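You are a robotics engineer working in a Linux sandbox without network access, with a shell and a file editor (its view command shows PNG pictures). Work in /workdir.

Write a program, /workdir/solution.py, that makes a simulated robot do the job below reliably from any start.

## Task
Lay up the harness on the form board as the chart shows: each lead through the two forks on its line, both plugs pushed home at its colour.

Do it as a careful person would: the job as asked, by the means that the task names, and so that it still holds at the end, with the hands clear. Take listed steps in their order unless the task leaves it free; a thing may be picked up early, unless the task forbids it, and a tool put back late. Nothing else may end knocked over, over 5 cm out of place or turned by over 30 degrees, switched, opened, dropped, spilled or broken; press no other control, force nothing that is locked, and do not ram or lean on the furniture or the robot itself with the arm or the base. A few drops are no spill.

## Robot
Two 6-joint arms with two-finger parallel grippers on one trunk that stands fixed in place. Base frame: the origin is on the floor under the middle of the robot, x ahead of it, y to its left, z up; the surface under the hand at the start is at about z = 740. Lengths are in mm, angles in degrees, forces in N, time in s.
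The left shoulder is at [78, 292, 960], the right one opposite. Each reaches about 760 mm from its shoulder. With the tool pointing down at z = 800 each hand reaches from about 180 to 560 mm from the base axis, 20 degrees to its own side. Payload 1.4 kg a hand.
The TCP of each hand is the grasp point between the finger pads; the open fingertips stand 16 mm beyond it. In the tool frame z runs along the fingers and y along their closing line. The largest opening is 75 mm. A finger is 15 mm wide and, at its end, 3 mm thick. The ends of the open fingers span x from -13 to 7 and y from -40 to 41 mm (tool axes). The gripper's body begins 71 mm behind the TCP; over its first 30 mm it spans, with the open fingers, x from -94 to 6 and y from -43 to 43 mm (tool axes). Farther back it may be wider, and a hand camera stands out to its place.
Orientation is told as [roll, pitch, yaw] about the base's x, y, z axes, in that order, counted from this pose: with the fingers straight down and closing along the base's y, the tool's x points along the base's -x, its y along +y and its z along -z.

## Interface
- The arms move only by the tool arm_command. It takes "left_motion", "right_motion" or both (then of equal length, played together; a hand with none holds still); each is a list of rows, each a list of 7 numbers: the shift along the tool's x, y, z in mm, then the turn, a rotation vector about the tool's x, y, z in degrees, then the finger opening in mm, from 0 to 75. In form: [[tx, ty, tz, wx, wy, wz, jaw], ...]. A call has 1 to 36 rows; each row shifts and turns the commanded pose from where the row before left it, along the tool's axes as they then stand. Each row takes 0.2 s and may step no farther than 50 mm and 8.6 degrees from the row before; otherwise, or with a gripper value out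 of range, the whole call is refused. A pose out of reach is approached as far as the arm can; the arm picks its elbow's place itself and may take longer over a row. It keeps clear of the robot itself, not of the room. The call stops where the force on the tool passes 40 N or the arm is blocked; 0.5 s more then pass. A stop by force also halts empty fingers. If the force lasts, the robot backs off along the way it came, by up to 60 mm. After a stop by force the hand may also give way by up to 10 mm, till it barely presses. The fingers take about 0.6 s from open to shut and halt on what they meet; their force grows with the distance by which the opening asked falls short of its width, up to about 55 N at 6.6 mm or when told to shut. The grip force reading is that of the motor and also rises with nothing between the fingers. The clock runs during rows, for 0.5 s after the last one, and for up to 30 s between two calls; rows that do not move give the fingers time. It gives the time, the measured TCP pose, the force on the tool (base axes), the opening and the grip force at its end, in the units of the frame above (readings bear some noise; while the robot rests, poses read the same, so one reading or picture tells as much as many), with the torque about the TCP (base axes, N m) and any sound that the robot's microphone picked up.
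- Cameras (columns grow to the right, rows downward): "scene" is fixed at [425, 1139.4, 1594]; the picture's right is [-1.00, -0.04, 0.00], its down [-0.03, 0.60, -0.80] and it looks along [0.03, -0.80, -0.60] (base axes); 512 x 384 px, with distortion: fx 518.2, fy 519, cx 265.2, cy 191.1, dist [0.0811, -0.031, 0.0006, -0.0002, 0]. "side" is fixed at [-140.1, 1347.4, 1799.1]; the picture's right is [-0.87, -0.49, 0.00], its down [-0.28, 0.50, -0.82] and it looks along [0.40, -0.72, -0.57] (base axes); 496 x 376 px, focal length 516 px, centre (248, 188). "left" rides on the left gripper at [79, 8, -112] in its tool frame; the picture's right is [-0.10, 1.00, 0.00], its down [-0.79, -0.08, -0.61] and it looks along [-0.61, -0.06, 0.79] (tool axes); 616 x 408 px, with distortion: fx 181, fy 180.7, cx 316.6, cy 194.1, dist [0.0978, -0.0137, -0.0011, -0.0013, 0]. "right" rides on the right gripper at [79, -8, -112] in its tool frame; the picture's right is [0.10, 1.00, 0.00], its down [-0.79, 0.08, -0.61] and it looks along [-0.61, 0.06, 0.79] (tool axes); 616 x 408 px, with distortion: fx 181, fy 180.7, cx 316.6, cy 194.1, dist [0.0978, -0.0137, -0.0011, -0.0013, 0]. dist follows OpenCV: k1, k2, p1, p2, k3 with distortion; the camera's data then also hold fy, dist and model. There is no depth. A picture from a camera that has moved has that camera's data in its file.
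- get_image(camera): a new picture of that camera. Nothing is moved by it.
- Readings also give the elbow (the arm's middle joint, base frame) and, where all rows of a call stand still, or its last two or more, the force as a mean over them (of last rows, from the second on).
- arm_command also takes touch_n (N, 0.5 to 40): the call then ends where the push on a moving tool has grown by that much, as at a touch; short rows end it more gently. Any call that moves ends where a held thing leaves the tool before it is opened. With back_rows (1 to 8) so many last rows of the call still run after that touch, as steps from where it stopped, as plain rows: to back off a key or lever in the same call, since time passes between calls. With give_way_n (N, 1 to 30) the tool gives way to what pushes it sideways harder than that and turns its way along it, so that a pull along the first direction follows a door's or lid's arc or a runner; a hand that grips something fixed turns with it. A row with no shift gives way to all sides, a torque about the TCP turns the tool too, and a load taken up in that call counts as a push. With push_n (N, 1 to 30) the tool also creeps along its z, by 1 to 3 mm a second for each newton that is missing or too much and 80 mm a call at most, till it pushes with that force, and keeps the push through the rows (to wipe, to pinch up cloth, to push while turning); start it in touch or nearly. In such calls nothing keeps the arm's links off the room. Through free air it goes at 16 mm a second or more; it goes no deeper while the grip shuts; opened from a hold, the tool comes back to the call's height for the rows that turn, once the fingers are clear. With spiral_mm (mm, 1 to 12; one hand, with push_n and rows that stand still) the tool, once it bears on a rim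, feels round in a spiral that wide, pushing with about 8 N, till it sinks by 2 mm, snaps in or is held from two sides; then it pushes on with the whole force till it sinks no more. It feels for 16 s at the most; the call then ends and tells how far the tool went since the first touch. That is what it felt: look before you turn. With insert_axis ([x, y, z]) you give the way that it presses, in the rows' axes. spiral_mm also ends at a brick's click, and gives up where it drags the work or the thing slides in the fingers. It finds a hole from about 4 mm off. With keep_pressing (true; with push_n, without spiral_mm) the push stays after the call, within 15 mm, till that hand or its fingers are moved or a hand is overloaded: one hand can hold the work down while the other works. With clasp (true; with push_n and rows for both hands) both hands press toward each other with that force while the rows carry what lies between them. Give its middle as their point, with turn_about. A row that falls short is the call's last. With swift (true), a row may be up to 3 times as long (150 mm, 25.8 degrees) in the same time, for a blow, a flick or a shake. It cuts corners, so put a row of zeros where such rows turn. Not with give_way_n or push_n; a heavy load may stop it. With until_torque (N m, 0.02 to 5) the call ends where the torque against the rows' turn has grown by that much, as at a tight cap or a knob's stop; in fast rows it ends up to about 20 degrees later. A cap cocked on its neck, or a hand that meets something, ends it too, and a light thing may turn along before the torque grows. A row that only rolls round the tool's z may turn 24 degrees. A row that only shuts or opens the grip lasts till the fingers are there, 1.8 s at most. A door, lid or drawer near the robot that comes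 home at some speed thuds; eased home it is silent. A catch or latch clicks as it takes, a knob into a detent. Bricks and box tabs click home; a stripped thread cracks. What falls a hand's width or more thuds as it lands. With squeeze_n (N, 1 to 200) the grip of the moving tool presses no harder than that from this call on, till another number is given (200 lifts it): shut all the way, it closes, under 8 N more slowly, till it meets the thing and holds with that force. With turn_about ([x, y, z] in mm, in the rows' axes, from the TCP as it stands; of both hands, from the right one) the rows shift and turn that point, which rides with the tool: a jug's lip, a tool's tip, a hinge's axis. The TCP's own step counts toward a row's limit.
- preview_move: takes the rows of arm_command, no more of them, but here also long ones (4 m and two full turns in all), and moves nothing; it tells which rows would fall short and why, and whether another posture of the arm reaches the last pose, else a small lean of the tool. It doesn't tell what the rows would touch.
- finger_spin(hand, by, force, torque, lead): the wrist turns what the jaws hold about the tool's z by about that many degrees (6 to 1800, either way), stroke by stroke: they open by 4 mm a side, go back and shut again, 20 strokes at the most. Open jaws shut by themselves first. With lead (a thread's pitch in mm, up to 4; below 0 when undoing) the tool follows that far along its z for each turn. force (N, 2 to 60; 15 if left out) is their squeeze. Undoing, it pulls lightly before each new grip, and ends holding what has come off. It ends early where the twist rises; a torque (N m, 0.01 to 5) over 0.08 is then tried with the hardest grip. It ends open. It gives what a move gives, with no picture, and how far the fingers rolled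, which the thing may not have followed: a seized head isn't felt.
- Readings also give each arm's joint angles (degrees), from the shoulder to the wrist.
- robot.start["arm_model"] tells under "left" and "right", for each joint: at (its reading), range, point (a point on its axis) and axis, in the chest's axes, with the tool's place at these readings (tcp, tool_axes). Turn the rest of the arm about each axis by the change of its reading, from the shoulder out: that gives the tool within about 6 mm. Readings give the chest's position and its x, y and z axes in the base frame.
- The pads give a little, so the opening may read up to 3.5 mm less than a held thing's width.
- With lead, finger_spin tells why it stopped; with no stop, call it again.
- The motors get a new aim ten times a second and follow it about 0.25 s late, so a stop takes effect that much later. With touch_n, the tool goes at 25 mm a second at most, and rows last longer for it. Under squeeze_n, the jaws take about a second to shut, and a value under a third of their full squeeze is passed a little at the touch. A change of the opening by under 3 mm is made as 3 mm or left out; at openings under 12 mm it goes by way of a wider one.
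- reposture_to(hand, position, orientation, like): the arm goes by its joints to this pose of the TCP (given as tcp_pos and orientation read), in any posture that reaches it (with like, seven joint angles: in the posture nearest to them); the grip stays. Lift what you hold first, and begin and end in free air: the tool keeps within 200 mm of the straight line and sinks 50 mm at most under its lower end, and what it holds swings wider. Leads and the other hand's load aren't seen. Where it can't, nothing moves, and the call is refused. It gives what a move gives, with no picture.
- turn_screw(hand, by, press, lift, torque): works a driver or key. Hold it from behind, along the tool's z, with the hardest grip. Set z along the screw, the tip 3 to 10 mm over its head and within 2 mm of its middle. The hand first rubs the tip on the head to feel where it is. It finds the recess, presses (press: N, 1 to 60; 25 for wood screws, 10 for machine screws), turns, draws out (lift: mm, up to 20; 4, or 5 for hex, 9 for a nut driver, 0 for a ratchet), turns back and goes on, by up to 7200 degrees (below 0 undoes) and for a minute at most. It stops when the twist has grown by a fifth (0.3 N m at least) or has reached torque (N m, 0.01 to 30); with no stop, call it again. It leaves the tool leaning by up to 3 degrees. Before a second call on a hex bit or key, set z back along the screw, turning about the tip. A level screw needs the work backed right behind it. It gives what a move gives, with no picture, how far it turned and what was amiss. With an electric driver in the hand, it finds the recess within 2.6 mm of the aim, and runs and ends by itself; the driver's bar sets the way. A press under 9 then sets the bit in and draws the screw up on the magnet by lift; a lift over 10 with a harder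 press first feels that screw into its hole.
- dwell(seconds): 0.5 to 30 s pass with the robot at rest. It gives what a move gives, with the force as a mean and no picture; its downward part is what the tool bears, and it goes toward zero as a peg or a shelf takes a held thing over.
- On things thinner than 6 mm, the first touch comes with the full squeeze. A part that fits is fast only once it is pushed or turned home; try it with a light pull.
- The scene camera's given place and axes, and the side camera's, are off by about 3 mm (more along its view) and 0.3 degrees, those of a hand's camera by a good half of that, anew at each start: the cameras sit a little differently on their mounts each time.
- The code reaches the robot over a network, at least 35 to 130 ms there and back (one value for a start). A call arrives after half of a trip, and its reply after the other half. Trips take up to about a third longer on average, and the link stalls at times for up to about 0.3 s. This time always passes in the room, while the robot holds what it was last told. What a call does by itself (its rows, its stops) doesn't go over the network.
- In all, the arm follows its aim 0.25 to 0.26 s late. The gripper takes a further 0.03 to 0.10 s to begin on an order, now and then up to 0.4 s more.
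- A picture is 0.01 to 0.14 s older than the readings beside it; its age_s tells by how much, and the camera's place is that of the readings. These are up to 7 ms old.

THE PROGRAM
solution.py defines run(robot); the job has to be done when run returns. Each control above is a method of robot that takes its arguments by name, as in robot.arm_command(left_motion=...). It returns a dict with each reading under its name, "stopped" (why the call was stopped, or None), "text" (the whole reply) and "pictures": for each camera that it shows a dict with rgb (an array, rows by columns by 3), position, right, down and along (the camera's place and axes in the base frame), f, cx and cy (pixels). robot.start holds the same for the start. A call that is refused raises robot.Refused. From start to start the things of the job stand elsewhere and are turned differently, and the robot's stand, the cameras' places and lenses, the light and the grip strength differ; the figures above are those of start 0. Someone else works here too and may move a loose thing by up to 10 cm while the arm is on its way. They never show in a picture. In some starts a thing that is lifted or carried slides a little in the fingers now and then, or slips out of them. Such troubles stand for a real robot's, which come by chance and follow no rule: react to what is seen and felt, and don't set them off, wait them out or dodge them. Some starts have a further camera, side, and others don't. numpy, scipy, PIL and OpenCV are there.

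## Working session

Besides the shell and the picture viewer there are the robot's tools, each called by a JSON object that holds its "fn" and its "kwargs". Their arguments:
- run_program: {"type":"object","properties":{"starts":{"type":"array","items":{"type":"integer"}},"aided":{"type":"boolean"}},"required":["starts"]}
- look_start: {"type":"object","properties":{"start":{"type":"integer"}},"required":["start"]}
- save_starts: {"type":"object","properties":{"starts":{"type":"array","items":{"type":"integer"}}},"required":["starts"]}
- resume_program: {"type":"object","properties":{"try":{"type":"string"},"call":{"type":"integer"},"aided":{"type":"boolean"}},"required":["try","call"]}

Start 0 reads:
time: 0.0
left_tcp_pos: [281.7, 178.5, 1031.2]
left_orientation: [-0.5, 0.1, -0.1]
left_contact_force: [0.9, -0.2, -0.7]
left_torque: [0.01, -0.01, -0.06]
left_gripper_width: 75.0
left_grip_force: 0.0
left_joint angles: [24.3, 5.2, 0.0, 87.5, 87.2, 89.5, 24.3]
left_elbow: [100.0, 282.2, 1223.1]
right_tcp_pos: [316.3, -109.5, 982.5]
right_orientation: [-0.2, -0.4, 0.2]
right_contact_force: [-0.6, 0.5, -0.9]
right_torque: [-0.01, 0.01, 0.0]
right_gripper_width: 75.0
right_grip_force: 0.0
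right_joint angles: [32.7, 18.3, 0.0, 82.6, 78.9, 90.4, 32.4]
right_elbow: [147.1, -244.0, 1211.0]
chest position: [-0.1, 0.1, 960.0]
chest axes: [[1.0, -0.0002, 0.0], [0.0002, 1.0, 0.0], [0.0, 0.0, 1.0]]
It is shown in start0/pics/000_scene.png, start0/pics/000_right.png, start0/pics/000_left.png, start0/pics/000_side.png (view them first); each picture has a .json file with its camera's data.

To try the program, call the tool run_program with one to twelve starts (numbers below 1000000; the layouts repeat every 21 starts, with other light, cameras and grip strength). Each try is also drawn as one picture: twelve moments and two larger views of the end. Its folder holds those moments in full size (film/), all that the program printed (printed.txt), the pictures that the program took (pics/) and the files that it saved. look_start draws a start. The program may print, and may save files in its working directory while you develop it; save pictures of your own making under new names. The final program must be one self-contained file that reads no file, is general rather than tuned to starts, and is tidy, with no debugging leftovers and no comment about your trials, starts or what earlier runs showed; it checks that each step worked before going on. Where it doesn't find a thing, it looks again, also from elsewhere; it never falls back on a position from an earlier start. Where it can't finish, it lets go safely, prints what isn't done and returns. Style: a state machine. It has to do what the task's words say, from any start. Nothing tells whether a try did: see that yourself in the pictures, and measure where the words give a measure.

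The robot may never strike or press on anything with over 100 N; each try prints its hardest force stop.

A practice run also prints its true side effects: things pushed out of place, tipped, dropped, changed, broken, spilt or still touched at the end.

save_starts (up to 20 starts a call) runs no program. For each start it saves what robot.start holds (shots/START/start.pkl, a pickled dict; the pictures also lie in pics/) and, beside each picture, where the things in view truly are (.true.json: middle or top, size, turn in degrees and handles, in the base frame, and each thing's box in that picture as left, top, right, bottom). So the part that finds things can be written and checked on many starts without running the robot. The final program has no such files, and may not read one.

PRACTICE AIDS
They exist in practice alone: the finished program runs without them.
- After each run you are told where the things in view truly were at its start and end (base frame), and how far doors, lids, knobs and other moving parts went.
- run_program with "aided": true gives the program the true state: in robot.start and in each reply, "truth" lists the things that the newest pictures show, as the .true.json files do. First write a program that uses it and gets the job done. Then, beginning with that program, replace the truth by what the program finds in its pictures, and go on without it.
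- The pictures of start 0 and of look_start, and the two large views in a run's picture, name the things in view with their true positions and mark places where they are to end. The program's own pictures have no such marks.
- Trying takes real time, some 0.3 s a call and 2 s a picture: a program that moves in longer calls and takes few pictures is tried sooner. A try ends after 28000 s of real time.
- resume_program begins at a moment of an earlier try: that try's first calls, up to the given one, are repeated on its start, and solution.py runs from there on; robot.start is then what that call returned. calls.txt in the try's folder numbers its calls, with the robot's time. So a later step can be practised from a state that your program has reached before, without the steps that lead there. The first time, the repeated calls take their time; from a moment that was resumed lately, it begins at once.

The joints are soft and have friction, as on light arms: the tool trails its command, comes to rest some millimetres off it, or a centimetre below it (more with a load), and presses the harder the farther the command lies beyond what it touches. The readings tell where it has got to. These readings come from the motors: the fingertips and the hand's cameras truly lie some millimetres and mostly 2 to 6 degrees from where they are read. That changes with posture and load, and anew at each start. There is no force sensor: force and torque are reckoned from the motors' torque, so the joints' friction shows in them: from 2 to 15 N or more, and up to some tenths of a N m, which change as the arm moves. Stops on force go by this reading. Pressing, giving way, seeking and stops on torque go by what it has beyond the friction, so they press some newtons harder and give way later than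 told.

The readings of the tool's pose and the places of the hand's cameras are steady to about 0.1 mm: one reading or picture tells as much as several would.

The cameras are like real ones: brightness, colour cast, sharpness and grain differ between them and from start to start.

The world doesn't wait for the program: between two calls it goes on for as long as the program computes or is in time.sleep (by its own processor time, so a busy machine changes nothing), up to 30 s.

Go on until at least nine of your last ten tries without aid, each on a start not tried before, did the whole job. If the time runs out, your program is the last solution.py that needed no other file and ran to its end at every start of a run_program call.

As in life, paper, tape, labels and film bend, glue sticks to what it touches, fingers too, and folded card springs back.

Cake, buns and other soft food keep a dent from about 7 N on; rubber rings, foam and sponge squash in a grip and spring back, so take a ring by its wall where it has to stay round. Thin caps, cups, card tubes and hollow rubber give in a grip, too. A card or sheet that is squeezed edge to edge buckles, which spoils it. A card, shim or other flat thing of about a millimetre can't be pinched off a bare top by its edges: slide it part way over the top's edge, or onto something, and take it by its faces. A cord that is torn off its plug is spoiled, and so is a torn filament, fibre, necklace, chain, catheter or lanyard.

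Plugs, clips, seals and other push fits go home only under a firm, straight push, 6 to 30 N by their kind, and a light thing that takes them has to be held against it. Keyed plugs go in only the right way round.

```bash
cd /workdir; ls -laR . | head -60; for f in start0/pics/*.json; do echo $f; cat $f; echo; done; nproc; free -g; python3 -V; pip list 2>/dev/null
```

```text
.:
total 16
drwxr-xr-x  4 agent agent 4096 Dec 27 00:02 .
drwxr-xr-x 22 root  root  4096 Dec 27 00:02 ..
drwxr-xr-x  2 agent agent 4096 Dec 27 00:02 pics
drwxr-xr-x  3 agent agent 4096 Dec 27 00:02 start0

./pics:
total 8
drwxr-xr-x 2 agent agent 4096 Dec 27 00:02 .
drwxr-xr-x 4 agent agent 4096 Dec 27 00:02 ..

./start0:
total 12
drwxr-xr-x 3 agent agent 4096 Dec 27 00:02 .
drwxr-xr-x 4 agent agent 4096 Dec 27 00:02 ..
drwxr-xr-x 2 agent agent 4096 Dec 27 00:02 pics

./start0/pics:
total 1212
drwxr-xr-x 2 agent agent   4096 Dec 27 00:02 .
drwxr-xr-x 3 agent agent   4096 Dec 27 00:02 ..
-rw-r--r-- 1 agent agent    276 Jan  1  1970 000_left.json
-rw-r--r-- 1 agent agent 326071 Jan  1  1970 000_left.png
-rw-r--r-- 1 agent agent    276 Jan  1  1970 000_right.json
-rw-r--r-- 1 agent agent 342656 Jan  1  1970 000_right.png
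-rw-r--r-- 1 agent agent    274 Jan  1  1970 000_scene.json
-rw-r--r-- 1 agent agent 258841 Jan  1  1970 000_scene.png
-rw-r--r-- 1 agent agent    199 Jan  1  1970 000_side.json
-rw-r--r-- 1 agent agent 282420 Jan  1  1970 000_side.png
start0/pics/000_left.json
{"position": [202.2, 187.3, 1143.2], "right": [0.098, 0.9951, -0.0085], "down": [0.7878, -0.0724, 0.6116], "along": [0.608, -0.0666, -0.7911], "f": 181.0, "cx": 316.6, "cy": 194.1, "fy": 180.7, "dist": [0.0978, -0.0137, -0.0011, -0.0013, 0], "model": "radial", "age_s": 0.033}
start0/pics/000_right.json
{"position": [236.5, -117.4, 1094.9], "right": [-0.1022, 0.9947, -0.0043], "down": [0.7816, 0.083, 0.6182], "along": [0.6153, 0.0598, -0.786], "f": 181.0, "cx": 316.6, "cy": 194.1, "fy": 180.7, "dist": [0.0978, -0.0137, -0.0011, -0.0013, 0], "model": "radial", "age_s": 0.047}
start0/pics/000_scene.json
{"position": [425.0, 1139.4, 1594.0], "right": [-0.9991, -0.0432, 0.0], "down": [-0.026, 0.601, -0.7988], "along": [0.0345, -0.7981, -0.6016], "f": 518.2, "cx": 265.2, "cy": 191.1, "fy": 519.0, "dist": [0.0811, -0.031, 0.0006, -0.0002, 0], "model": "radial", "age_s": 0.079}
start0/pics/000_side.json
{"position": [-140.1, 1347.4, 1799.1], "right": [-0.8709, -0.4914, 0.0], "down": [-0.2799, 0.4961, -0.8219], "along": [0.4039, -0.7158, -0.5696], "f": 516.5, "cx": 248.0, "cy": 188.0, "age_s": 0.095}
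2
               total        used        free      shared  buff/cache   available
Mem:               3           0           3           0           0           3
Swap:              0           0           0
Python 3.13.15
```

View /workdir/start0/pics/000_scene.png

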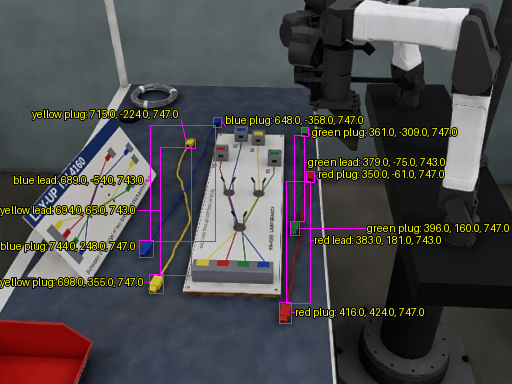

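View /workdir/start0/pics/000_right.png

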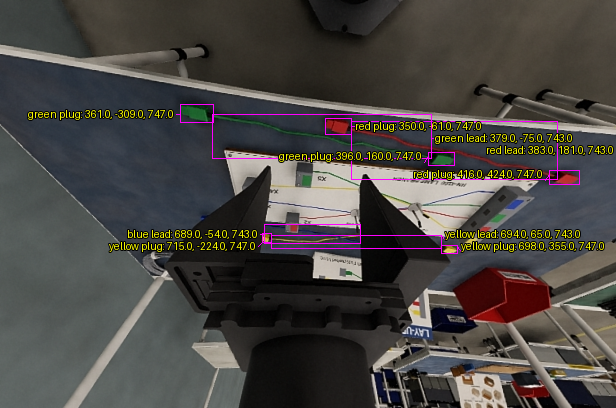

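View /workdir/start0/pics/000_left.png

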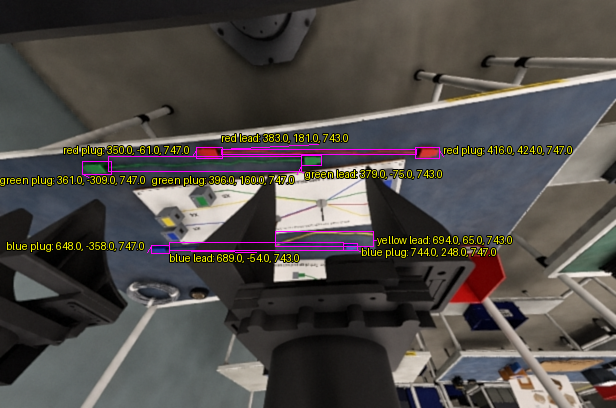

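View /workdir/start0/pics/000_side.png

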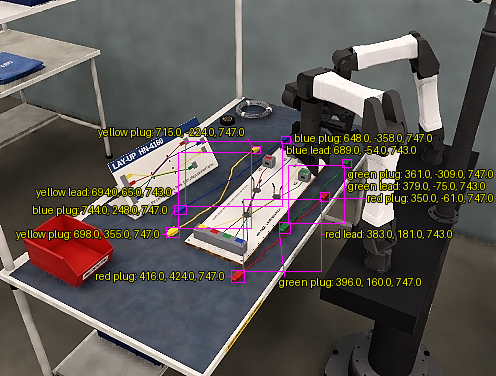

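{"fn": "save_starts", "kwargs": {"starts": [0,1,2,3,4,5,6,7,8,9,10,11,12,13,14,15,16,17,18,19]}}

```text
shots/0: start.pkl, pics/000_scene.true.json, pics/000_right.true.json, pics/000_left.true.json, pics/000_side.true.json
shots/1: start.pkl, pics/000_scene.true.json, pics/000_right.true.json, pics/000_left.true.json, pics/000_side.true.json
shots/2: start.pkl, pics/000_scene.true.json, pics/000_right.true.json, pics/000_left.true.json, pics/000_side.true.json
shots/3: start.pkl, pics/000_scene.true.json, pics/000_right.true.json, pics/000_left.true.json, pics/000_side.true.json
shots/4: start.pkl, pics/000_scene.true.json, pics/000_right.true.json, pics/000_left.true.json, pics/000_side.true.json
shots/5: start.pkl, pics/000_scene.true.json, pics/000_right.true.json, pics/000_left.true.json, pics/000_side.true.json
shots/6: start.pkl, pics/000_scene.true.json, pics/000_right.true.json, pics/000_left.true.json, pics/000_side.true.json
shots/7: start.pkl, pics/000_scene.true.json, pics/000_right.true.json, pics/000_left.true.json, pics/000_side.true.json
shots/8: start.pkl, pics/000_scene.true.json, pics/000_right.true.json, pics/000_left.true.json, pics/000_side.true.json
shots/9: start.pkl, pics/000_scene.true.json, pics/000_right.true.json, pics/000_left.true.json, pics/000_side.true.json
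shots/10: start.pkl, pics/000_scene.true.json, pics/000_right.true.json, pics/000_left.true.json, pics/000_side.true.json
shots/11: start.pkl, pics/000_scene.true.json, pics/000_right.true.json, pics/000_left.true.json, pics/000_side.true.json
shots/12: start.pkl, pics/000_scene.true.json, pics/000_right.true.json, pics/000_left.true.json, pics/000_side.true.json
shots/13: start.pkl, pics/000_scene.true.json, pics/000_right.true.json, pics/000_left.true.json, pics/000_side.true.json
shots/14: start.pkl, pics/000_scene.true.json, pics/000_right.true.json, pics/000_left.true.json, pics/000_side.true.json
shots/15: start.pkl, pics/000_scene.true.json, pics/000_right.true.json, pics/000_left.true.json, pics/000_side.true.json
shots/16: start.pkl, pics/000_scene.true.json, pics/000_right.true.json, pics/000_left.true.json, pics/000_side.true.json
shots/17: start.pkl, pics/000_scene.true.json, pics/000_right.true.json, pics/000_left.true.json, pics/000_side.true.json
shots/18: start.pkl, pics/000_scene.true.json, pics/000_right.true.json, pics/000_left.true.json, pics/000_side.true.json
shots/19: start.pkl, pics/000_scene.true.json, pics/000_right.true.json, pics/000_left.true.json, pics/000_side.true.json
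```

{"fn": "look_start", "kwargs": {"start": 1}}

```text
time: 0.0
left_tcp_pos: [246.7, 480.1, 981.3]
left_orientation: [0.5, 0.2, 0.2]
left_contact_force: [-0.8, -0.3, -0.2]
left_torque: [0.0, 0.0, 0.0]
left_gripper_width: 74.9
left_grip_force: 0.0
left_joint angles: [-37.8, 4.3, 0.0, 99.9, 75.6, 90.5, -37.5]
left_elbow: [90.9, 324.1, 1223.1]
right_tcp_pos: [309.2, -115.9, 982.6]
right_orientation: [-0.1, 1.1, 0.3]
right_contact_force: [0.7, -0.7, -0.4]
right_torque: [-0.01, 0.0, 0.0]
right_gripper_width: 74.9
right_grip_force: 0.0
right_joint angles: [31.9, 17.3, 0.0, 84.2, 79.5, 89.6, 31.6]
right_elbow: [142.9, -248.0, 1212.1]
chest position: [0.0, -0.1, 960.0]
chest axes: [[1.0, 0.0, 0.0], [0.0, 1.0, 0.0], [0.0, 0.0, 1.0]]
pictures: runs/002_start1/pics/000_scene.png, runs/002_start1/pics/000_right.png, runs/002_start1/pics/000_left.png, runs/002_start1/pics/000_side.png
```

```bash
cd /workdir; cat shots/0/pics/000_scene.true.json; echo; cat shots/0/pics/000_right.true.json; echo; ls shots/0/pics; python3 -c "
import pickle,pprint
d=pickle.load(open('shots/0/start.pkl','rb'))
for k,v in d.items():
    if k=='pictures':
        for c,p in v.items():
            print(c,{a:(b.shape if hasattr(b,'shape') else b) for a,b in p.items()})
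    else:
        print(k); pprint.pprint(v,width=160)
"; python3 -c "
import numpy, scipy, cv2, PIL
print(numpy.__version__, scipy.__version__, cv2.__version__, PIL.__version__)
try:
    import matplotlib; print(matplotlib.__version__)
except Exception as e: print(e)
"; which gcc g++ cc; ls /usr/local/lib/python3*/site-packages
```

```text
{"time_s": 0.0, "things": [{"name": "red lead", "centre": [383.0, 181.0, 743.0], "corners": [[413.0, 402.0, 747.0], [413.0, 402.0, 747.0], [353.0, -40.0, 747.0], [353.0, -40.0, 747.0]], "top_z": 747.0, "box": [286, 181, 310, 303]}, {"name": "red plug", "centre": [416.0, 424.0, 747.0], "size": [20.0, 15.0, 48.0], "yaw": -8.0, "tilt": 90, "foot_top_z": [740.0, 755.0], "box": [279, 302, 291, 323]}, {"name": "red plug", "centre": [350.0, -61.0, 747.0], "size": [20.0, 15.0, 48.0], "yaw": 172.0, "tilt": 90, "foot_top_z": [740.0, 755.0], "box": [306, 171, 314, 182]}, {"name": "blue lead", "centre": [689.0, -54.0, 743.0], "corners": [[741.0, 226.0, 748.0], [741.0, 226.0, 748.0], [652.0, -336.0, 748.0], [652.0, -336.0, 748.0]], "top_z": 748.0, "box": [150, 125, 215, 241]}, {"name": "blue plug", "centre": [744.0, 248.0, 747.0], "size": [20.0, 15.0, 48.0], "yaw": -9.0, "tilt": 90, "foot_top_z": [740.0, 755.0], "box": [139, 240, 153, 257]}, {"name": "blue plug", "centre": [648.0, -358.0, 747.0], "size": [20.0, 15.0, 48.0], "yaw": 170.0, "tilt": 90, "foot_top_z": [740.0, 755.0], "box": [213, 117, 221, 127]}, {"name": "yellow lead", "centre": [694.0, 65.0, 743.0], "corners": [[720.0, -203.0, 748.0], [694.0, 333.0, 747.0], [694.0, 333.0, 747.0], [720.0, -203.0, 748.0]], "top_z": 748.0, "box": [160, 147, 191, 275]}, {"name": "yellow plug", "centre": [698.0, 355.0, 747.0], "size": [20.0, 15.0, 48.0], "yaw": -10.0, "tilt": 90, "foot_top_z": [740.0, 755.0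], "box": [149, 274, 163, 293]}, {"name": "yellow plug", "centre": [715.0, -224.0, 747.0], "size": [20.0, 15.0, 48.0], "yaw": 167.0, "tilt": 90, "foot_top_z": [740.0, 755.0], "box": [185, 139, 195, 148]}, {"name": "green lead", "centre": [379.0, -75.0, 743.0], "corners": [[394.0, 138.0, 747.0], [394.0, 138.0, 747.0], [363.0, -287.0, 747.0], [363.0, -287.0, 747.0]], "top_z": 747.0, "box": [294, 135, 304, 221]}, {"name": "green plug", "centre": [396.0, 160.0, 747.0], "size": [20.0, 15.0, 48.0], "yaw": -4.0, "tilt": 90, "foot_top_z": [740.0, 755.0], "box": [290, 221, 299, 235]}, {"name": "green plug", "centre": [361.0, -309.0, 747.0], "size": [20.0, 15.0, 48.0], "yaw": 176.0, "tilt": 90, "foot_top_z": [740.0, 755.0], "box": [301, 127, 308, 136]}]}
{"time_s": 0.0, "things": [{"name": "red lead", "centre": [383.0, 181.0, 743.0], "corners": [[413.0, 402.0, 747.0], [413.0, 402.0, 747.0], [353.0, -40.0, 747.0], [353.0, -40.0, 747.0]], "top_z": 747.0, "box": [351, 121, 557, 179]}, {"name": "red plug", "centre": [416.0, 424.0, 747.0], "size": [20.0, 15.0, 48.0], "yaw": -8.0, "tilt": 90, "foot_top_z": [740.0, 755.0], "box": [549, 170, 579, 184]}, {"name": "red plug", "centre": [350.0, -61.0, 747.0], "size": [20.0, 15.0, 48.0], "yaw": 172.0, "tilt": 90, "foot_top_z": [740.0, 755.0], "box": [325, 118, 351, 134]}, {"name": "blue lead", "centre": [689.0, -54.0, 743.0], "corners": [[741.0, 226.0, 748.0], [741.0, 226.0, 748.0], [652.0, -336.0, 748.0], [652.0, -336.0, 748.0]], "top_z": 748.0, "box": [264, 224, 360, 243]}, {"name": "blue plug", "centre": [744.0, 248.0, 747.0], "size": [20.0, 15.0, 48.0], "yaw": -9.0, "tilt": 90, "foot_top_z": [740.0, 755.0]}, {"name": "blue plug", "centre": [648.0, -358.0, 747.0], "size": [20.0, 15.0, 48.0], "yaw": 170.0, "tilt": 90, "foot_top_z": [740.0,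 755.0]}, {"name": "yellow lead", "centre": [694.0, 65.0, 743.0], "corners": [[720.0, -203.0, 748.0], [694.0, 333.0, 747.0], [694.0, 333.0, 747.0], [720.0, -203.0, 748.0]], "top_z": 748.0, "box": [271, 235, 441, 248]}, {"name": "yellow plug", "centre": [698.0, 355.0, 747.0], "size": [20.0, 15.0, 48.0], "yaw": -10.0, "tilt": 90, "foot_top_z": [740.0, 755.0], "box": [441, 245, 457, 253]}, {"name": "yellow plug", "centre": [715.0, -224.0, 747.0], "size": [20.0, 15.0, 48.0], "yaw": 167.0, "tilt": 90, "foot_top_z": [740.0, 755.0], "box": [262, 233, 271, 242]}, {"name": "green lead", "centre": [379.0, -75.0, 743.0], "corners": [[394.0, 138.0, 747.0], [394.0, 138.0, 747.0], [363.0, -287.0, 747.0], [363.0, -287.0, 747.0]], "top_z": 747.0, "box": [212, 114, 431, 158]}, {"name": "green plug", "centre": [396.0, 160.0, 747.0], "size": [20.0, 15.0, 48.0], "yaw": -4.0, "tilt": 90, "foot_top_z": [740.0, 755.0], "box": [428, 152, 454, 165]}, {"name": "green plug", "centre": [361.0, -309.0, 747.0], "size": [20.0, 15.0, 48.0], "yaw": 176.0, "tilt": 90, "foot_top_z": [740.0, 755.0], "box": [180, 104, 213, 122]}]}
000_left.json
000_left.png
000_left.true.json
000_right.json
000_right.png
000_right.true.json
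000_scene.json
000_scene.png
000_scene.true.json
000_side.json
000_side.png
000_side.true.json
stopped
None
text
('time: 0.0\n'
 'left_tcp_pos: [281.7, 178.5, 1031.2]\n'
 'left_orientation: [-0.5, 0.1, -0.1]\n'
 'left_contact_force: [0.9, -0.2, -0.7]\n'
 'left_torque: [0.01, -0.01, -0.06]\n'
 'left_gripper_width: 75.0\n'
 'left_grip_force: 0.0\n'
 'left_joint angles: [24.3, 5.2, 0.0, 87.5, 87.2, 89.5, 24.3]\n'
 'left_elbow: [100.0, 282.2, 1223.1]\n'
 'right_tcp_pos: [316.3, -109.5, 982.5]\n'
 'right_orientation: [-0.2, -0.4, 0.2]\n'
 'right_contact_force: [-0.6, 0.5, -0.9]\n'
 'right_torque: [-0.01, 0.01, 0.0]\n'
 'right_gripper_width: 75.0\n'
 'right_grip_force: 0.0\n'
 'right_joint angles: [32.7, 18.3, 0.0, 82.6, 78.9, 90.4, 32.4]\n'
 'right_elbow: [147.1, -244.0, 1211.0]\n'
 'chest position: [-0.1, 0.1, 960.0]\n'
 'chest axes: [[1.0, -0.0002, 0.0], [0.0002, 1.0, 0.0], [0.0, 0.0, 1.0]]')
time
0.0
left_tcp_pos
[281.7, 178.5, 1031.2]
left_orientation
[-0.5, 0.1, -0.1]
left_contact_force
[0.9, -0.2, -0.7]
left_torque
[0.01, -0.01, -0.06]
left_gripper_width
75.0
left_grip_force
0.0
left_joint angles
[24.3, 5.2, 0.0, 87.5, 87.2, 89.5, 24.3]
left_elbow
[100.0, 282.2, 1223.1]
right_tcp_pos
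[316.3, -109.5, 982.5]
right_orientation
[-0.2, -0.4, 0.2]
right_contact_force
[-0.6, 0.5, -0.9]
right_torque
[-0.01, 0.01, 0.0]
right_gripper_width
75.0
right_grip_force
0.0
right_joint angles
[32.7, 18.3, 0.0, 82.6, 78.9, 90.4, 32.4]
right_elbow
[147.1, -244.0, 1211.0]
chest position
[-0.1, 0.1, 960.0]
chest axes
[[1.0, -0.0002, 0.0], [0.0002, 1.0, 0.0], [0.0, 0.0, 1.0]]
scene {'position': (3,), 'right': (3,), 'down': (3,), 'along': (3,), 'f': 518.2, 'cx': 265.2, 'cy': 191.1, 'fy': 519.0, 'dist': (5,), 'model': 'radial', 'age_s': 0.079, 'rgb': (384, 512, 3)}
right {'position': (3,), 'right': (3,), 'down': (3,), 'along': (3,), 'f': 181.0, 'cx': 316.6, 'cy': 194.1, 'fy': 180.7, 'dist': (5,), 'model': 'radial', 'age_s': 0.047, 'rgb': (408, 616, 3)}
left {'position': (3,), 'right': (3,), 'down': (3,), 'along': (3,), 'f': 181.0, 'cx': 316.6, 'cy': 194.1, 'fy': 180.7, 'dist': (5,), 'model': 'radial', 'age_s': 0.033, 'rgb': (408, 616, 3)}
side {'position': (3,), 'right': (3,), 'down': (3,), 'along': (3,), 'f': 516.5, 'cx': 248.0, 'cy': 188.0, 'age_s': 0.095, 'rgb': (376, 496, 3)}
arm_model
{'left': {'at': [24.29, 5.25, 0.0, 87.46, 87.2, 89.48, 24.25],
          'axis': [[0.0, 0.0, -1.0],
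                   [0.4114, 0.9115, 0.0],
                   [0.0, 0.0, 0.0],
                   [0.4114, 0.9115, 0.0],
                   [0.4114, 0.9115, 0.0],
                   [0.9115, -0.4114, 0.0016],
                   [0.0023, 0.0089, 1.0]],
          'point': [[60.0, 300.0, -40.9],
                    [78.2, 291.7, 0.0],
                    [78.2, 291.7, 0.0],
                    [100.2, 281.8, 262.9],
                    [325.9, 180.0, 311.3],
                    [362.0, 163.7, 237.3],
                    [325.9, 179.6, 202.0]],
          'range': [[-148.0, 173.0], [-88.0, 118.0], [0.0, 0.0], [2.0, 175.0], [-88.0, 88.0], [2.0, 178.0], [-118.0, 118.0]],
          'slides': [False, False, False, False, False, False, False],
          'tcp': [281.6, 178.5, 71.1],
          'tool_axes': [[-1.0, 0.0007, 0.0023], [0.0007, 1.0, -0.0089], [-0.0023, -0.0089, -1.0]]},
 'right': {'at': [32.65, 18.33, 0.0, 82.57, 78.87, 90.39, 32.4],
           'axis': [[0.0, 0.0, 1.0],
                    [-0.5396, 0.8419, 0.0],
                    [0.0, 0.0, 0.0],
                    [-0.5396, 0.8419, 0.0],
                    [-0.5396, 0.8419, 0.0],
                    [-0.8419, -0.5396, -0.0041],
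                    [0.0072, -0.0036, -1.0]],
           'point': [[60.0, -300.0, -40.9],
                     [76.8, -289.2, 0.0],
                     [76.8, -289.2, 0.0],
                     [146.7, -244.4, 250.6],
                     [358.8, -108.5, 263.2],
                     [392.4, -87.0, 189.4],
                     [359.4, -108.4, 153.9]],
           'range': [[-148.0, 173.0], [-88.0, 118.0], [0.0, 0.0], [2.0, 175.0], [-88.0, 88.0], [2.0, 178.0], [-118.0, 118.0]],
           'slides': [False, False, False, False, False, False, False],
           'tcp': [316.3, -109.1, 22.6],
           'tool_axes': [[-1.0, -0.0044, -0.0071], [-0.0044, 1.0, -0.0036], [0.0072, -0.0036, -1.0]]}}
2.3.5 1.16.1 4.12.0 12.3.0
No module named 'matplotlib'which: no gcc in (/usr/local/sbin:/usr/local/bin:/usr/sbin:/usr/bin:/sbin:/bin)
which: no g++ in (/usr/local/sbin:/usr/local/bin:/usr/sbin:/usr/bin:/sbin:/bin)
which: no cc in (/usr/local/sbin:/usr/local/bin:/usr/sbin:/usr/bin:/sbin:/bin)
```

```bash
cd /workdir; mkdir -p tmp; python3 -c "
from PIL import Image
ims=[Image.open(f'shots/{i}/pics/000_scene.png').convert('RGB') for i in range(20)]
for k in range(0,20,6):
    W=Image.new('RGB',(512*3,384*2))
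    for j,im in enumerate(ims[k:k+6]):
        W.paste(im,((j%3)*512,(j//3)*384))
    W.save(f'tmp/scene{k}.png')
ims[0].crop((0,80,380,340)).resize((1520,1040),Image.LANCZOS).save('tmp/z0.png')
"
```

```text
(no output)
```

View /workdir/tmp/z0.png

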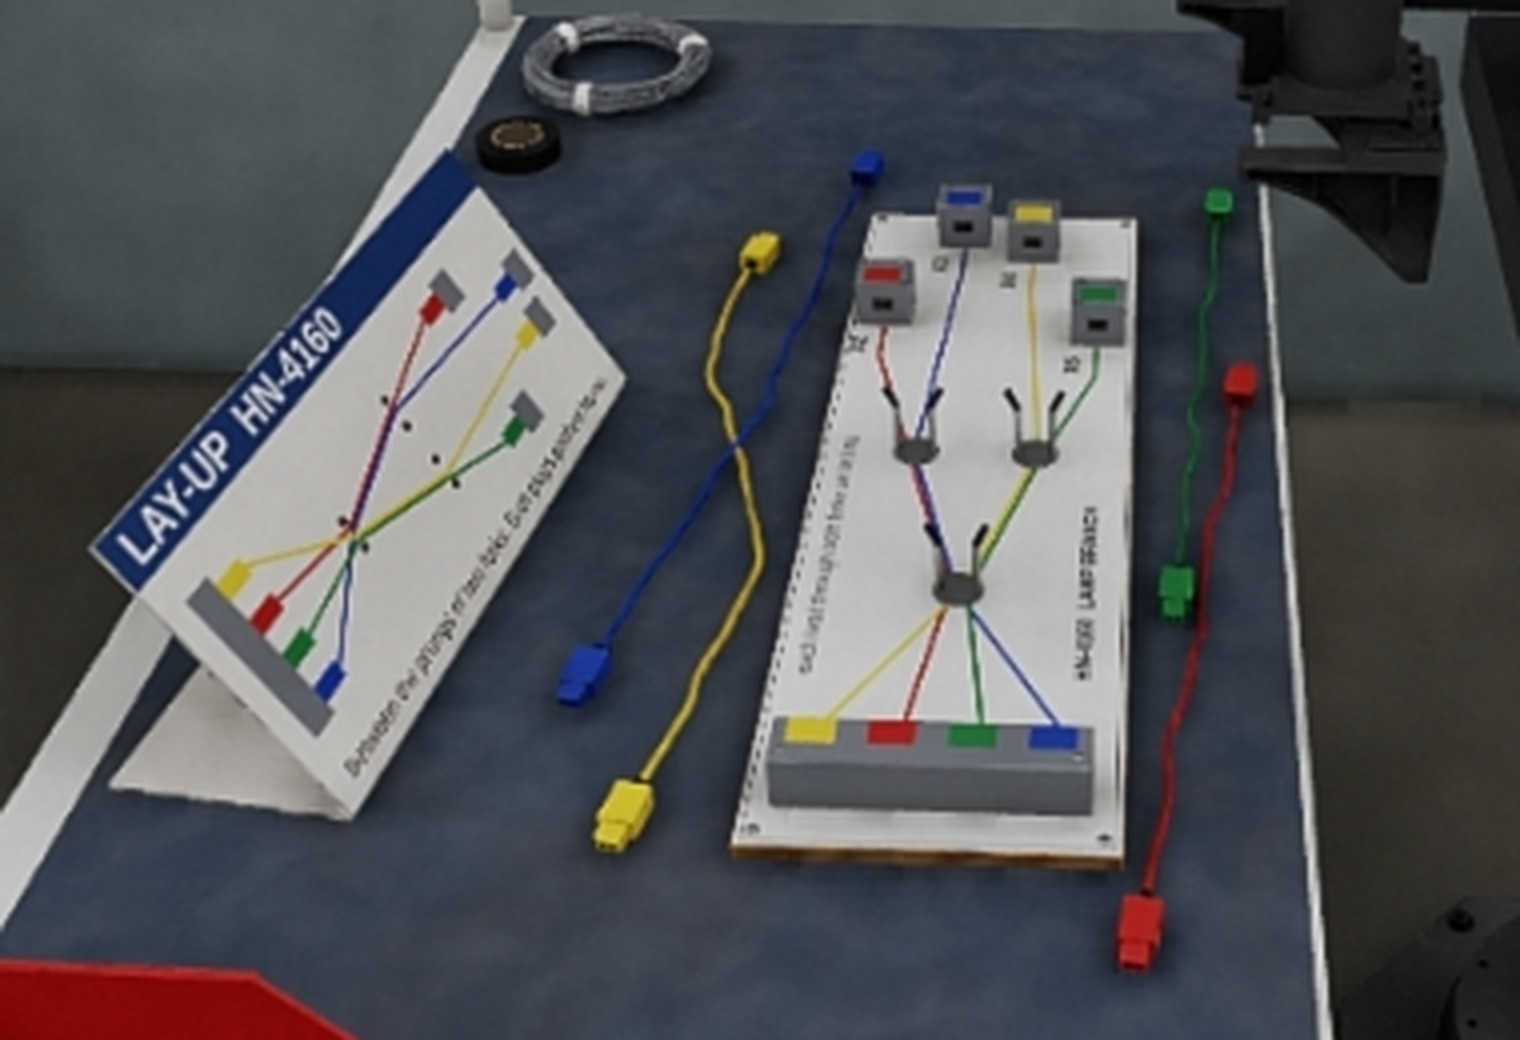

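View /workdir/tmp/scene0.png

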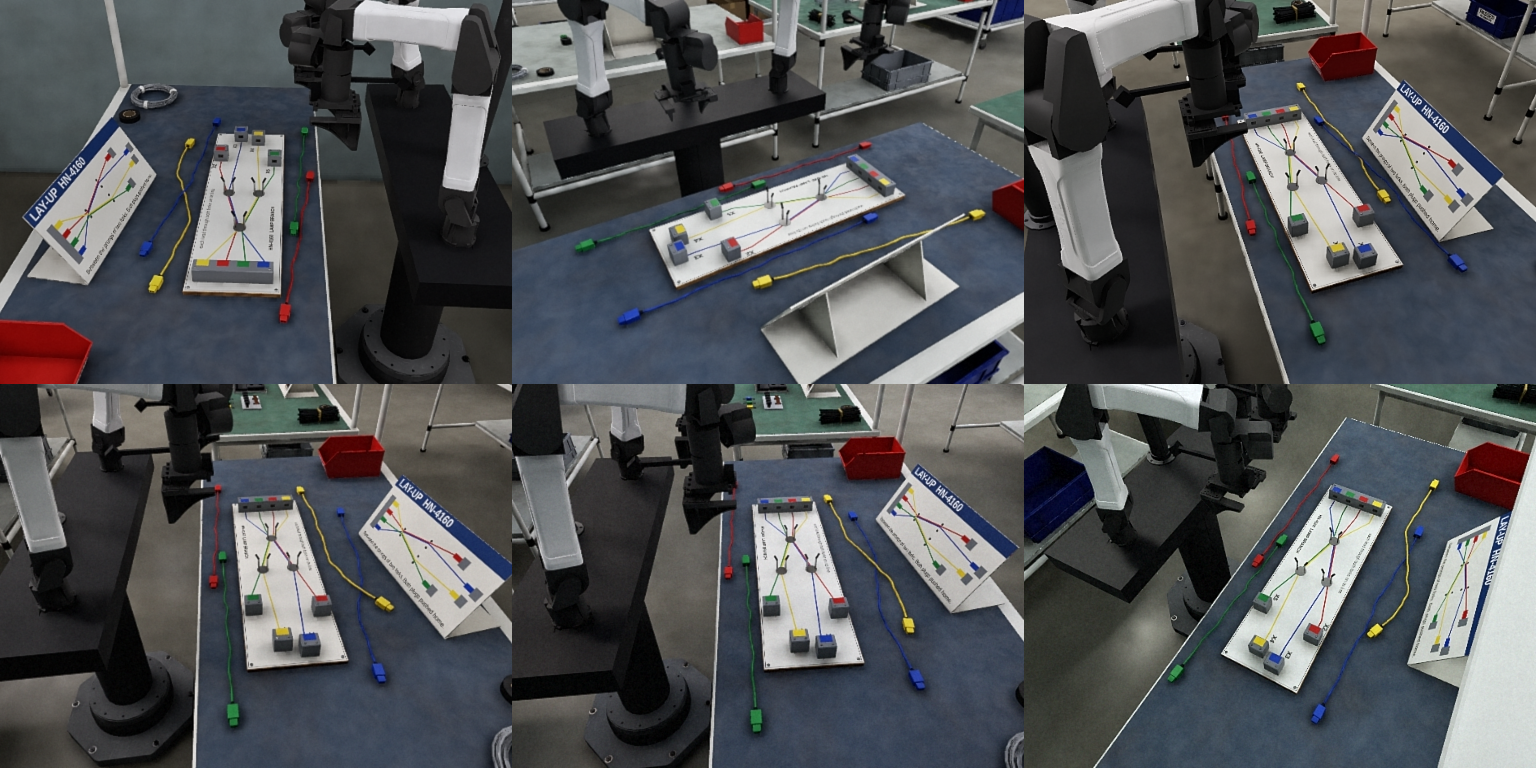

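View /workdir/tmp/scene6.png

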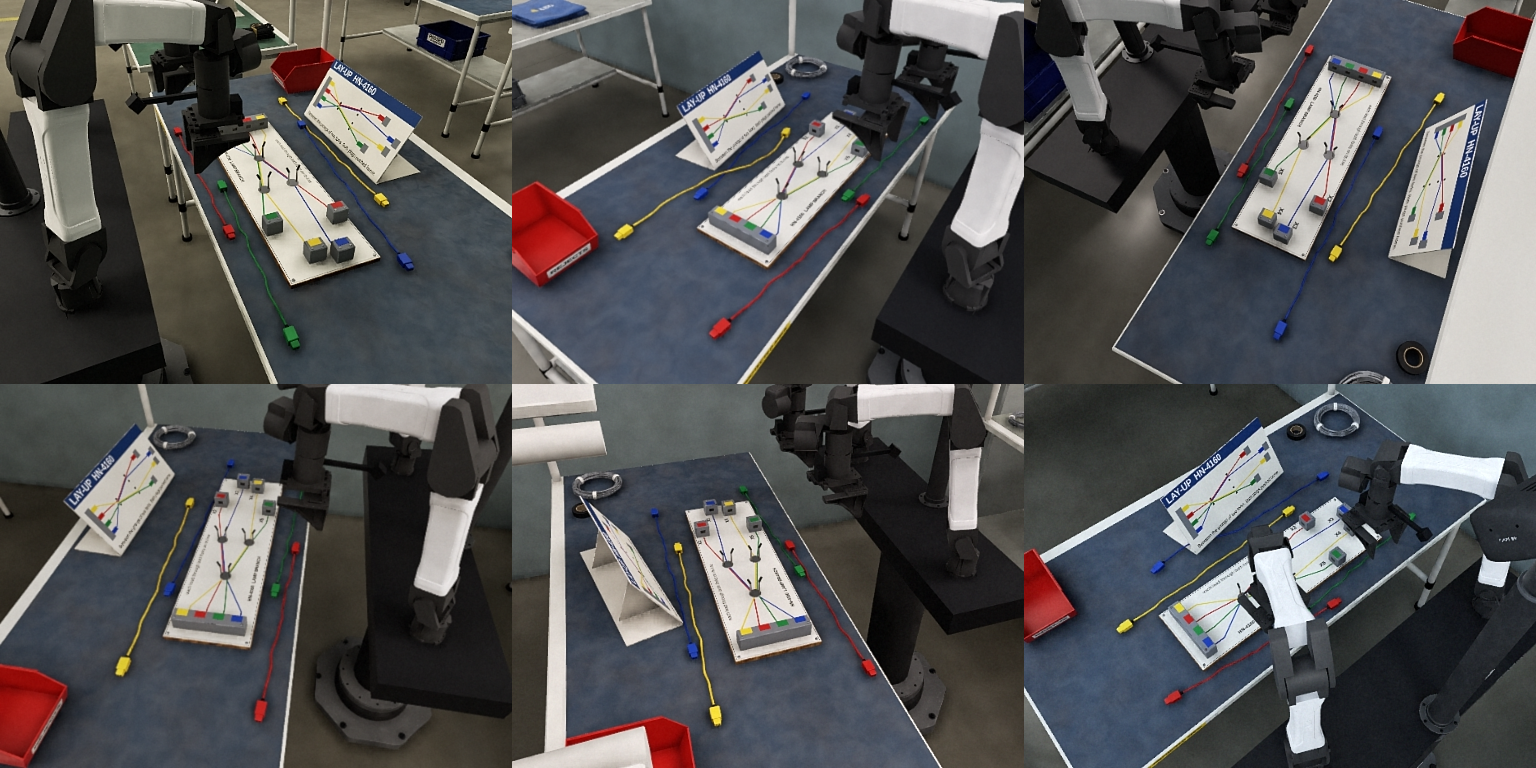

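View /workdir/tmp/scene12.png

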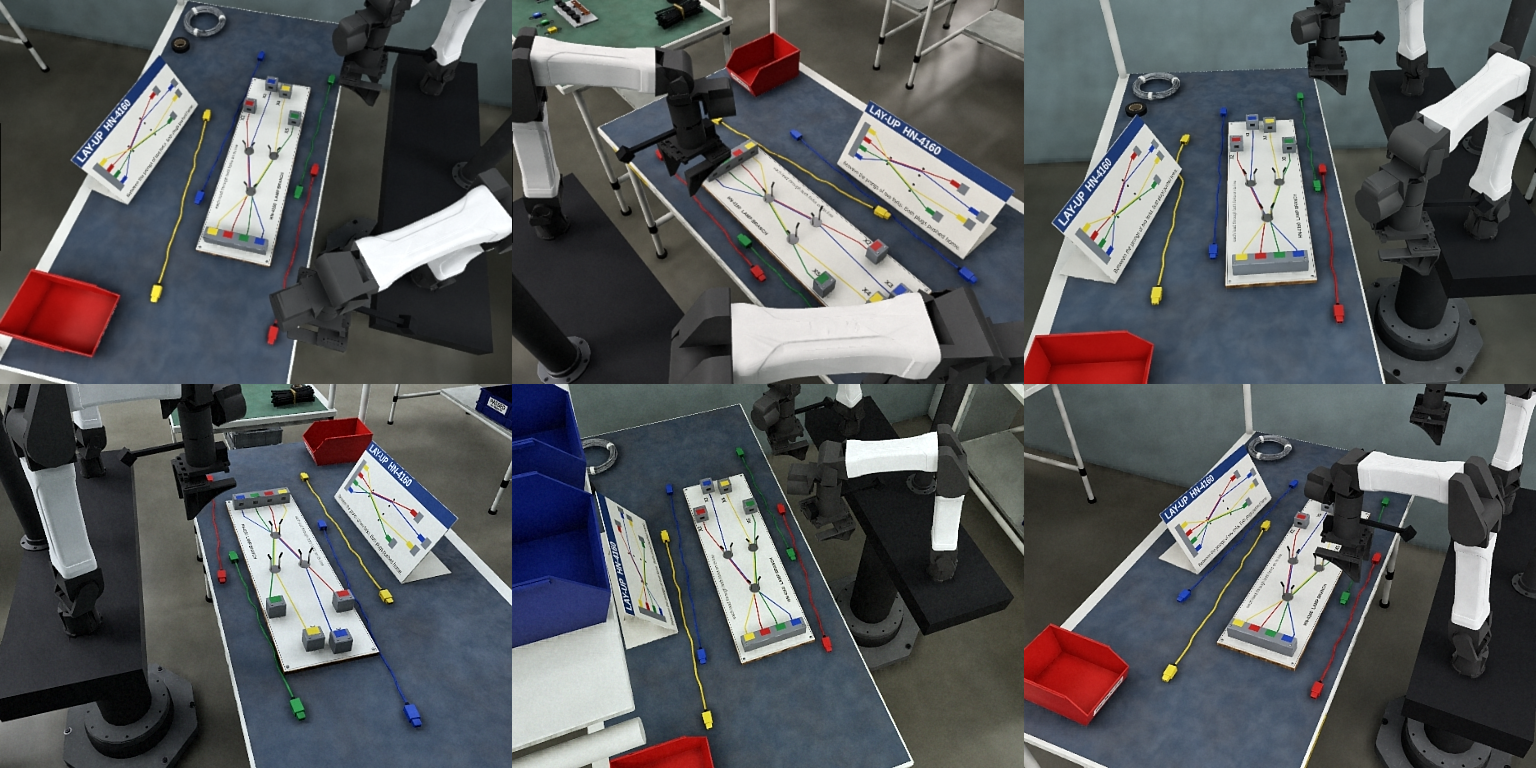

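```bash
cd /workdir; python3 -c "
import pickle,json,numpy as np
for i in range(20):
    d=pickle.load(open(f'shots/{i}/start.pkl','rb'))
    print(i,list(d['pictures']), d['left_tcp_pos'],d['right_tcp_pos'],d['chest position'], d['pictures']['scene']['position'], d['pictures']['scene']['f'], d['pictures']['left']['f'], d['pictures']['left']['rgb'].shape, d['pictures']['scene']['rgb'].shape)
    seen={}
    for c in d['pictures']:
        for t in json.load(open(f'shots/{i}/pics/000_{c}.true.json'))['things']:
            if 'plug' in t['name']:
                seen[(t['name'],tuple(t['centre']))]=t['yaw']
            elif 'lead' not in t['name']: print(t)
    print('   ',[(k[0][:1],[int(v) for v in k[1]],int(y)) for k,y in sorted(seen.items())])
"
```

```text
0 ['scene', 'right', 'left', 'side'] [281.7, 178.5, 1031.2] [316.3, -109.5, 982.5] [-0.1, 0.1, 960.0] [ 425.  1139.4 1594. ] 518.2 181.0 (408, 616, 3) (384, 512, 3)
    [('b', [648, -358, 747], 170), ('b', [744, 248, 747], -9), ('g', [361, -309, 747], 176), ('g', [396, 160, 747], -4), ('r', [350, -61, 747], 172), ('r', [416, 424, 747], -8), ('y', [698, 355, 747], -10), ('y', [715, -224, 747], 167)]
1 ['scene', 'right', 'left', 'side'] [246.7, 480.1, 981.3] [309.2, -115.9, 982.6] [0.0, -0.1, 960.0] [1262.6 -380.9 1463.1] 416.8 181.0 (408, 616, 3) (384, 512, 3)
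    [('b', [658, -381, 747], 180), ('b', [661, 233, 747], 0), ('g', [384, 48, 747], 2), ('g', [402, -422, 747], -178), ('r', [354, -36, 747], 179), ('r', [366, 454, 747], -1), ('y', [713, -108, 747], 173), ('y', [784, 482, 747], -7)]
2 ['scene', 'right', 'left', 'side'] [304.1, 133.9, 982.9] [254.8, -94.9, 1024.8] [-0.1, 0.0, 960.0] [ 230.2 -736.6 1481.5] 421.3 181.0 (408, 616, 3) (384, 512, 3)
    [('b', [671, 300, 747], 9), ('b', [749, -307, 747], -172), ('g', [398, 106, 747], 1), ('g', [404, -365, 747], -179), ('r', [353, -67, 747], 175), ('r', [395, 421, 747], -5), ('y', [688, 521, 747], 1), ('y', [699, -71, 747], -179)]
3 ['scene', 'right', 'left', 'side'] [312.4, 105.3, 983.1] [290.2, -166.6, 982.4] [-0.1, 0.1, 960.1] [ 404.9 -907.7 1413. ] 391.5 181.0 (408, 616, 3) (384, 512, 3)
    [('b', [688, -460, 747], 177), ('b', [768, 145, 747], -6), ('g', [385, -50, 747], 1), ('g', [392, -521, 747], -179), ('r', [360, -148, 747], 178), ('r', [380, 342, 747], -2), ('y', [666, 299, 747], 7), ('y', [765, -273, 748], -146)]
4 ['scene', 'right', 'left', 'side'] [262.5, 72.1, 1016.8] [296.4, -151.3, 982.2] [0.0, -0.1, 960.0] [ 409.9 -871.3 1426.1] 392.6 181.0 (408, 616, 3) (384, 512, 3)
    [('b', [730, -423, 747], -178), ('b', [743, 185, 747], 8), ('g', [397, -15, 747], 1), ('g', [404, -485, 747], -179), ('r', [349, -59, 747], 178), ('r', [367, 431, 747], -2), ('y', [684, 299, 747], 8), ('y', [763, -282, 747], 171)]
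5 ['scene', 'right', 'left', 'side'] [261.8, 73.0, 983.2] [292.9, -160.7, 982.4] [-0.0, 0.1, 960.1] [ 759.  -686.8 1674.4] 397.6 181.0 (408, 616, 3) (384, 512, 3)
    [('b', [699, -444, 747], 176), ('b', [738, 168, 747], 0), ('g', [356, -516, 747], 176), ('g', [390, -47, 747], -4), ('r', [364, -140, 747], 178), ('r', [384, 350, 747], -2), ('y', [721, 381, 747], -4), ('y', [740, -194, 747], 156)]
6 ['scene', 'right', 'left', 'side'] [300.0, 142.3, 983.0] [297.4, -149.3, 982.5] [-0.0, -0.0, 960.1] [ 167.2 -841.6 1430.5] 430.0 181.0 (408, 616, 3) (384, 512, 3)
    [('b', [678, -354, 747], 175), ('b', [729, 258, 747], -5), ('g', [380, -431, 747], 178), ('g', [395, 39, 747], -2), ('r', [351, 359, 747], 1), ('r', [359, -131, 747], -179), ('y', [740, 434, 747], 1), ('y', [749, -160, 747], -179)]
7 ['scene', 'right', 'left', 'side'] [281.5, 181.6, 1018.6] [261.4, -82.1, 982.2] [-0.1, 0.0, 959.9] [  74.7  847.3 1473.6] 418.6 181.0 (408, 616, 3) (384, 512, 3)
    [('b', [714, 277, 747], 3), ('b', [769, -333, 747], -175), ('g', [362, -405, 747], 176), ('g', [392, 64, 747], -4), ('r', [352, 60, 747], 173), ('r', [414, 546, 747], -7), ('y', [696, -94, 747], -165), ('y', [769, 482, 747], 0)]
8 ['scene', 'right', 'left', 'side'] [308.1, 127.4, 982.9] [302.2, -138.8, 1004.5] [-0.0, -0.1, 959.9] [ 734.2 -628.9 1737.1] 410.4 181.0 (408, 616, 3) (384, 512, 3)
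    [('b', [649, -502, 747], 178), ('b', [668, 112, 747], -2), ('g', [389, 98, 747], 1), ('g', [394, -373, 747], -179), ('r', [354, 324, 747], 2), ('r', [370, -166, 747], -178), ('y', [696, -279, 747], 171), ('y', [793, 308, 747], -9)]
9 ['scene', 'right', 'left', 'side'] [299.0, 140.9, 1006.9] [301.6, -140.8, 1021.0] [-0.1, 0.1, 959.9] [ 322.7  788.1 1521.8] 384.4 181.0 (408, 616, 3) (384, 512, 3)
    [('b', [632, -432, 747], 177), ('b', [667, 182, 747], -3), ('g', [357, -325, 747], 176), ('g', [390, 145, 747], -4), ('r', [352, -20, 747], 177), ('r', [378, 469, 747], -3), ('y', [698, 412, 747], 2), ('y', [716, -182, 747], -178)]
10 ['scene', 'right', 'left', 'side'] [296.0, 152.4, 1006.6] [299.2, -146.1, 982.4] [-0.1, 0.1, 960.0] [ 787.7 1103.8 1656.1] 518.2 181.0 (408, 616, 3) (384, 512, 3)
    [('b', [721, 263, 747], 1), ('b', [729, -352, 747], -179), ('g', [386, 62, 747], 4), ('g', [422, -407, 747], -176), ('r', [352, 432, 747], 2), ('r', [373, -57, 747], -178), ('y', [689, -142, 747], 178), ('y', [708, 452, 747], -2)]
11 ['scene', 'right', 'left', 'side'] [295.1, 155.0, 982.6] [297.2, -148.2, 1003.4] [0.0, 0.0, 960.2] [-109.   495.5 2006.6] 518.2 181.0 (408, 616, 3) (384, 512, 3)
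    [('b', [729, -361, 747], 175), ('b', [773, 244, 747], 12), ('g', [383, 21, 747], 5), ('g', [423, -448, 747], -175), ('r', [353, -62, 747], 173), ('r', [415, 425, 747], -7), ('y', [667, 414, 747], 2), ('y', [688, -180, 747], -178)]
12 ['scene', 'right', 'left', 'side'] [263.5, 464.5, 980.7] [251.5, -102.4, 1012.8] [0.0, -0.1, 960.1] [ 368.1  619.6 1720.9] 364.8 181.0 (408, 616, 3) (384, 512, 3)
    [('b', [631, -444, 747], 176), ('b', [676, 169, 747], -4), ('g', [359, -384, 747], 176), ('g', [391, 86, 747], -4), ('r', [355, 2, 747], 177), ('r', [381, 492, 747], -3), ('y', [699, 460, 747], 5), ('y', [746, -132, 747], -175)]
13 ['scene', 'right', 'left', 'side'] [305.3, 130.6, 983.1] [261.9, -461.6, 1025.7] [0.0, -0.1, 960.1] [  38.8 -487.1 1688.6] 456.5 181.0 (408, 616, 3) (384, 512, 3)
    [('b', [732, -355, 747], 178), ('b', [758, 259, 747], -2), ('g', [398, 55, 747], 2), ('g', [411, -415, 747], -178), ('r', [365, -35, 747], 176), ('r', [402, 454, 747], -4), ('y', [618, 479, 747], 10), ('y', [724, -106, 747], -170)]
14 ['scene', 'right', 'left', 'side'] [261.7, 462.6, 980.8] [306.8, -140.5, 987.4] [0.4, -0.1, 960.0] [ 545.3 1081.  1694.9] 518.2 181.0 (408, 616, 3) (384, 512, 3)
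    [('b', [652, -397, 747], 179), ('b', [666, 218, 747], -1), ('g', [386, -3, 747], 0), ('g', [389, -473, 747], -180), ('r', [362, -70, 747], 177), ('r', [388, 419, 747], -3), ('y', [768, -250, 748], 166), ('y', [788, 338, 747], -2)]
15 ['scene', 'right', 'left', 'side'] [289.4, 423.6, 978.9] [288.7, -167.1, 1013.3] [0.1, 0.0, 959.9] [ 256.3 -928.4 1488. ] 434.2 181.0 (408, 616, 3) (384, 512, 3)
    [('b', [632, -574, 747], 176), ('b', [677, 39, 747], -4), ('g', [397, -41, 747], 4), ('g', [428, -511, 747], -176), ('r', [353, -108, 747], 175), ('r', [399, 380, 747], -5), ('y', [714, 318, 747], 1), ('y', [725, -276, 747], -179)]
16 ['scene', 'right', 'left', 'side'] [298.7, 146.5, 982.8] [297.2, -150.8, 982.5] [0.1, 0.1, 960.1] [ 720.1  856.7 1978.5] 493.8 181.0 (408, 616, 3) (384, 512, 3)
    [('b', [677, -342, 747], 175), ('b', [728, 271, 747], -5), ('g', [387, 37, 747], 0), ('g', [404, -433, 747], -177), ('r', [355, -138, 747], 176), ('r', [399, 350, 747], -5), ('y', [734, -155, 747], 178), ('y', [757, 439, 747], -2)]
17 ['scene', 'right', 'left', 'side'] [328.9, 218.7, 982.6] [275.4, -441.4, 979.0] [0.1, 0.2, 959.8] [ 161.1 1068.7 1771.1] 518.2 181.0 (408, 616, 3) (384, 512, 3)
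    [('b', [719, -343, 747], 173), ('b', [795, 267, 747], -7), ('g', [386, 109, 747], 1), ('g', [396, -362, 747], -179), ('r', [349, -78, 747], 179), ('r', [357, 412, 747], -1), ('y', [696, 499, 747], 2), ('y', [714, -95, 747], -178)]
18 ['scene', 'right', 'left', 'side'] [270.9, 39.5, 983.3] [308.3, -245.7, 980.7] [0.1, 0.2, 960.0] [ 236.9  820.4 1928.4] 518.2 181.0 (408, 616, 3) (384, 512, 3)
    [('b', [630, -614, 747], 175), ('b', [651, -1, 747], 4), ('g', [388, -43, 747], 5), ('g', [427, -512, 747], -175), ('r', [349, -255, 747], 177), ('r', [378, 234, 747], -3), ('y', [633, 404, 747], 7), ('y', [705, -186, 747], -173)]
19 ['scene', 'right', 'left', 'side'] [299.6, 144.1, 1004.8] [302.8, -138.8, 1021.7] [-0.2, 0.0, 960.1] [ 383.1  839.2 1522.5] 391.1 181.0 (408, 616, 3) (384, 512, 3)
    [('b', [649, 181, 747], 7), ('b', [705, -431, 747], -176), ('g', [384, 88, 747], 1), ('g', [392, -383, 747], -179), ('r', [356, -7, 747], 179), ('r', [361, 483, 747], -1), ('y', [669, 344, 747], 2), ('y', [686, -249, 750], -179)]
```

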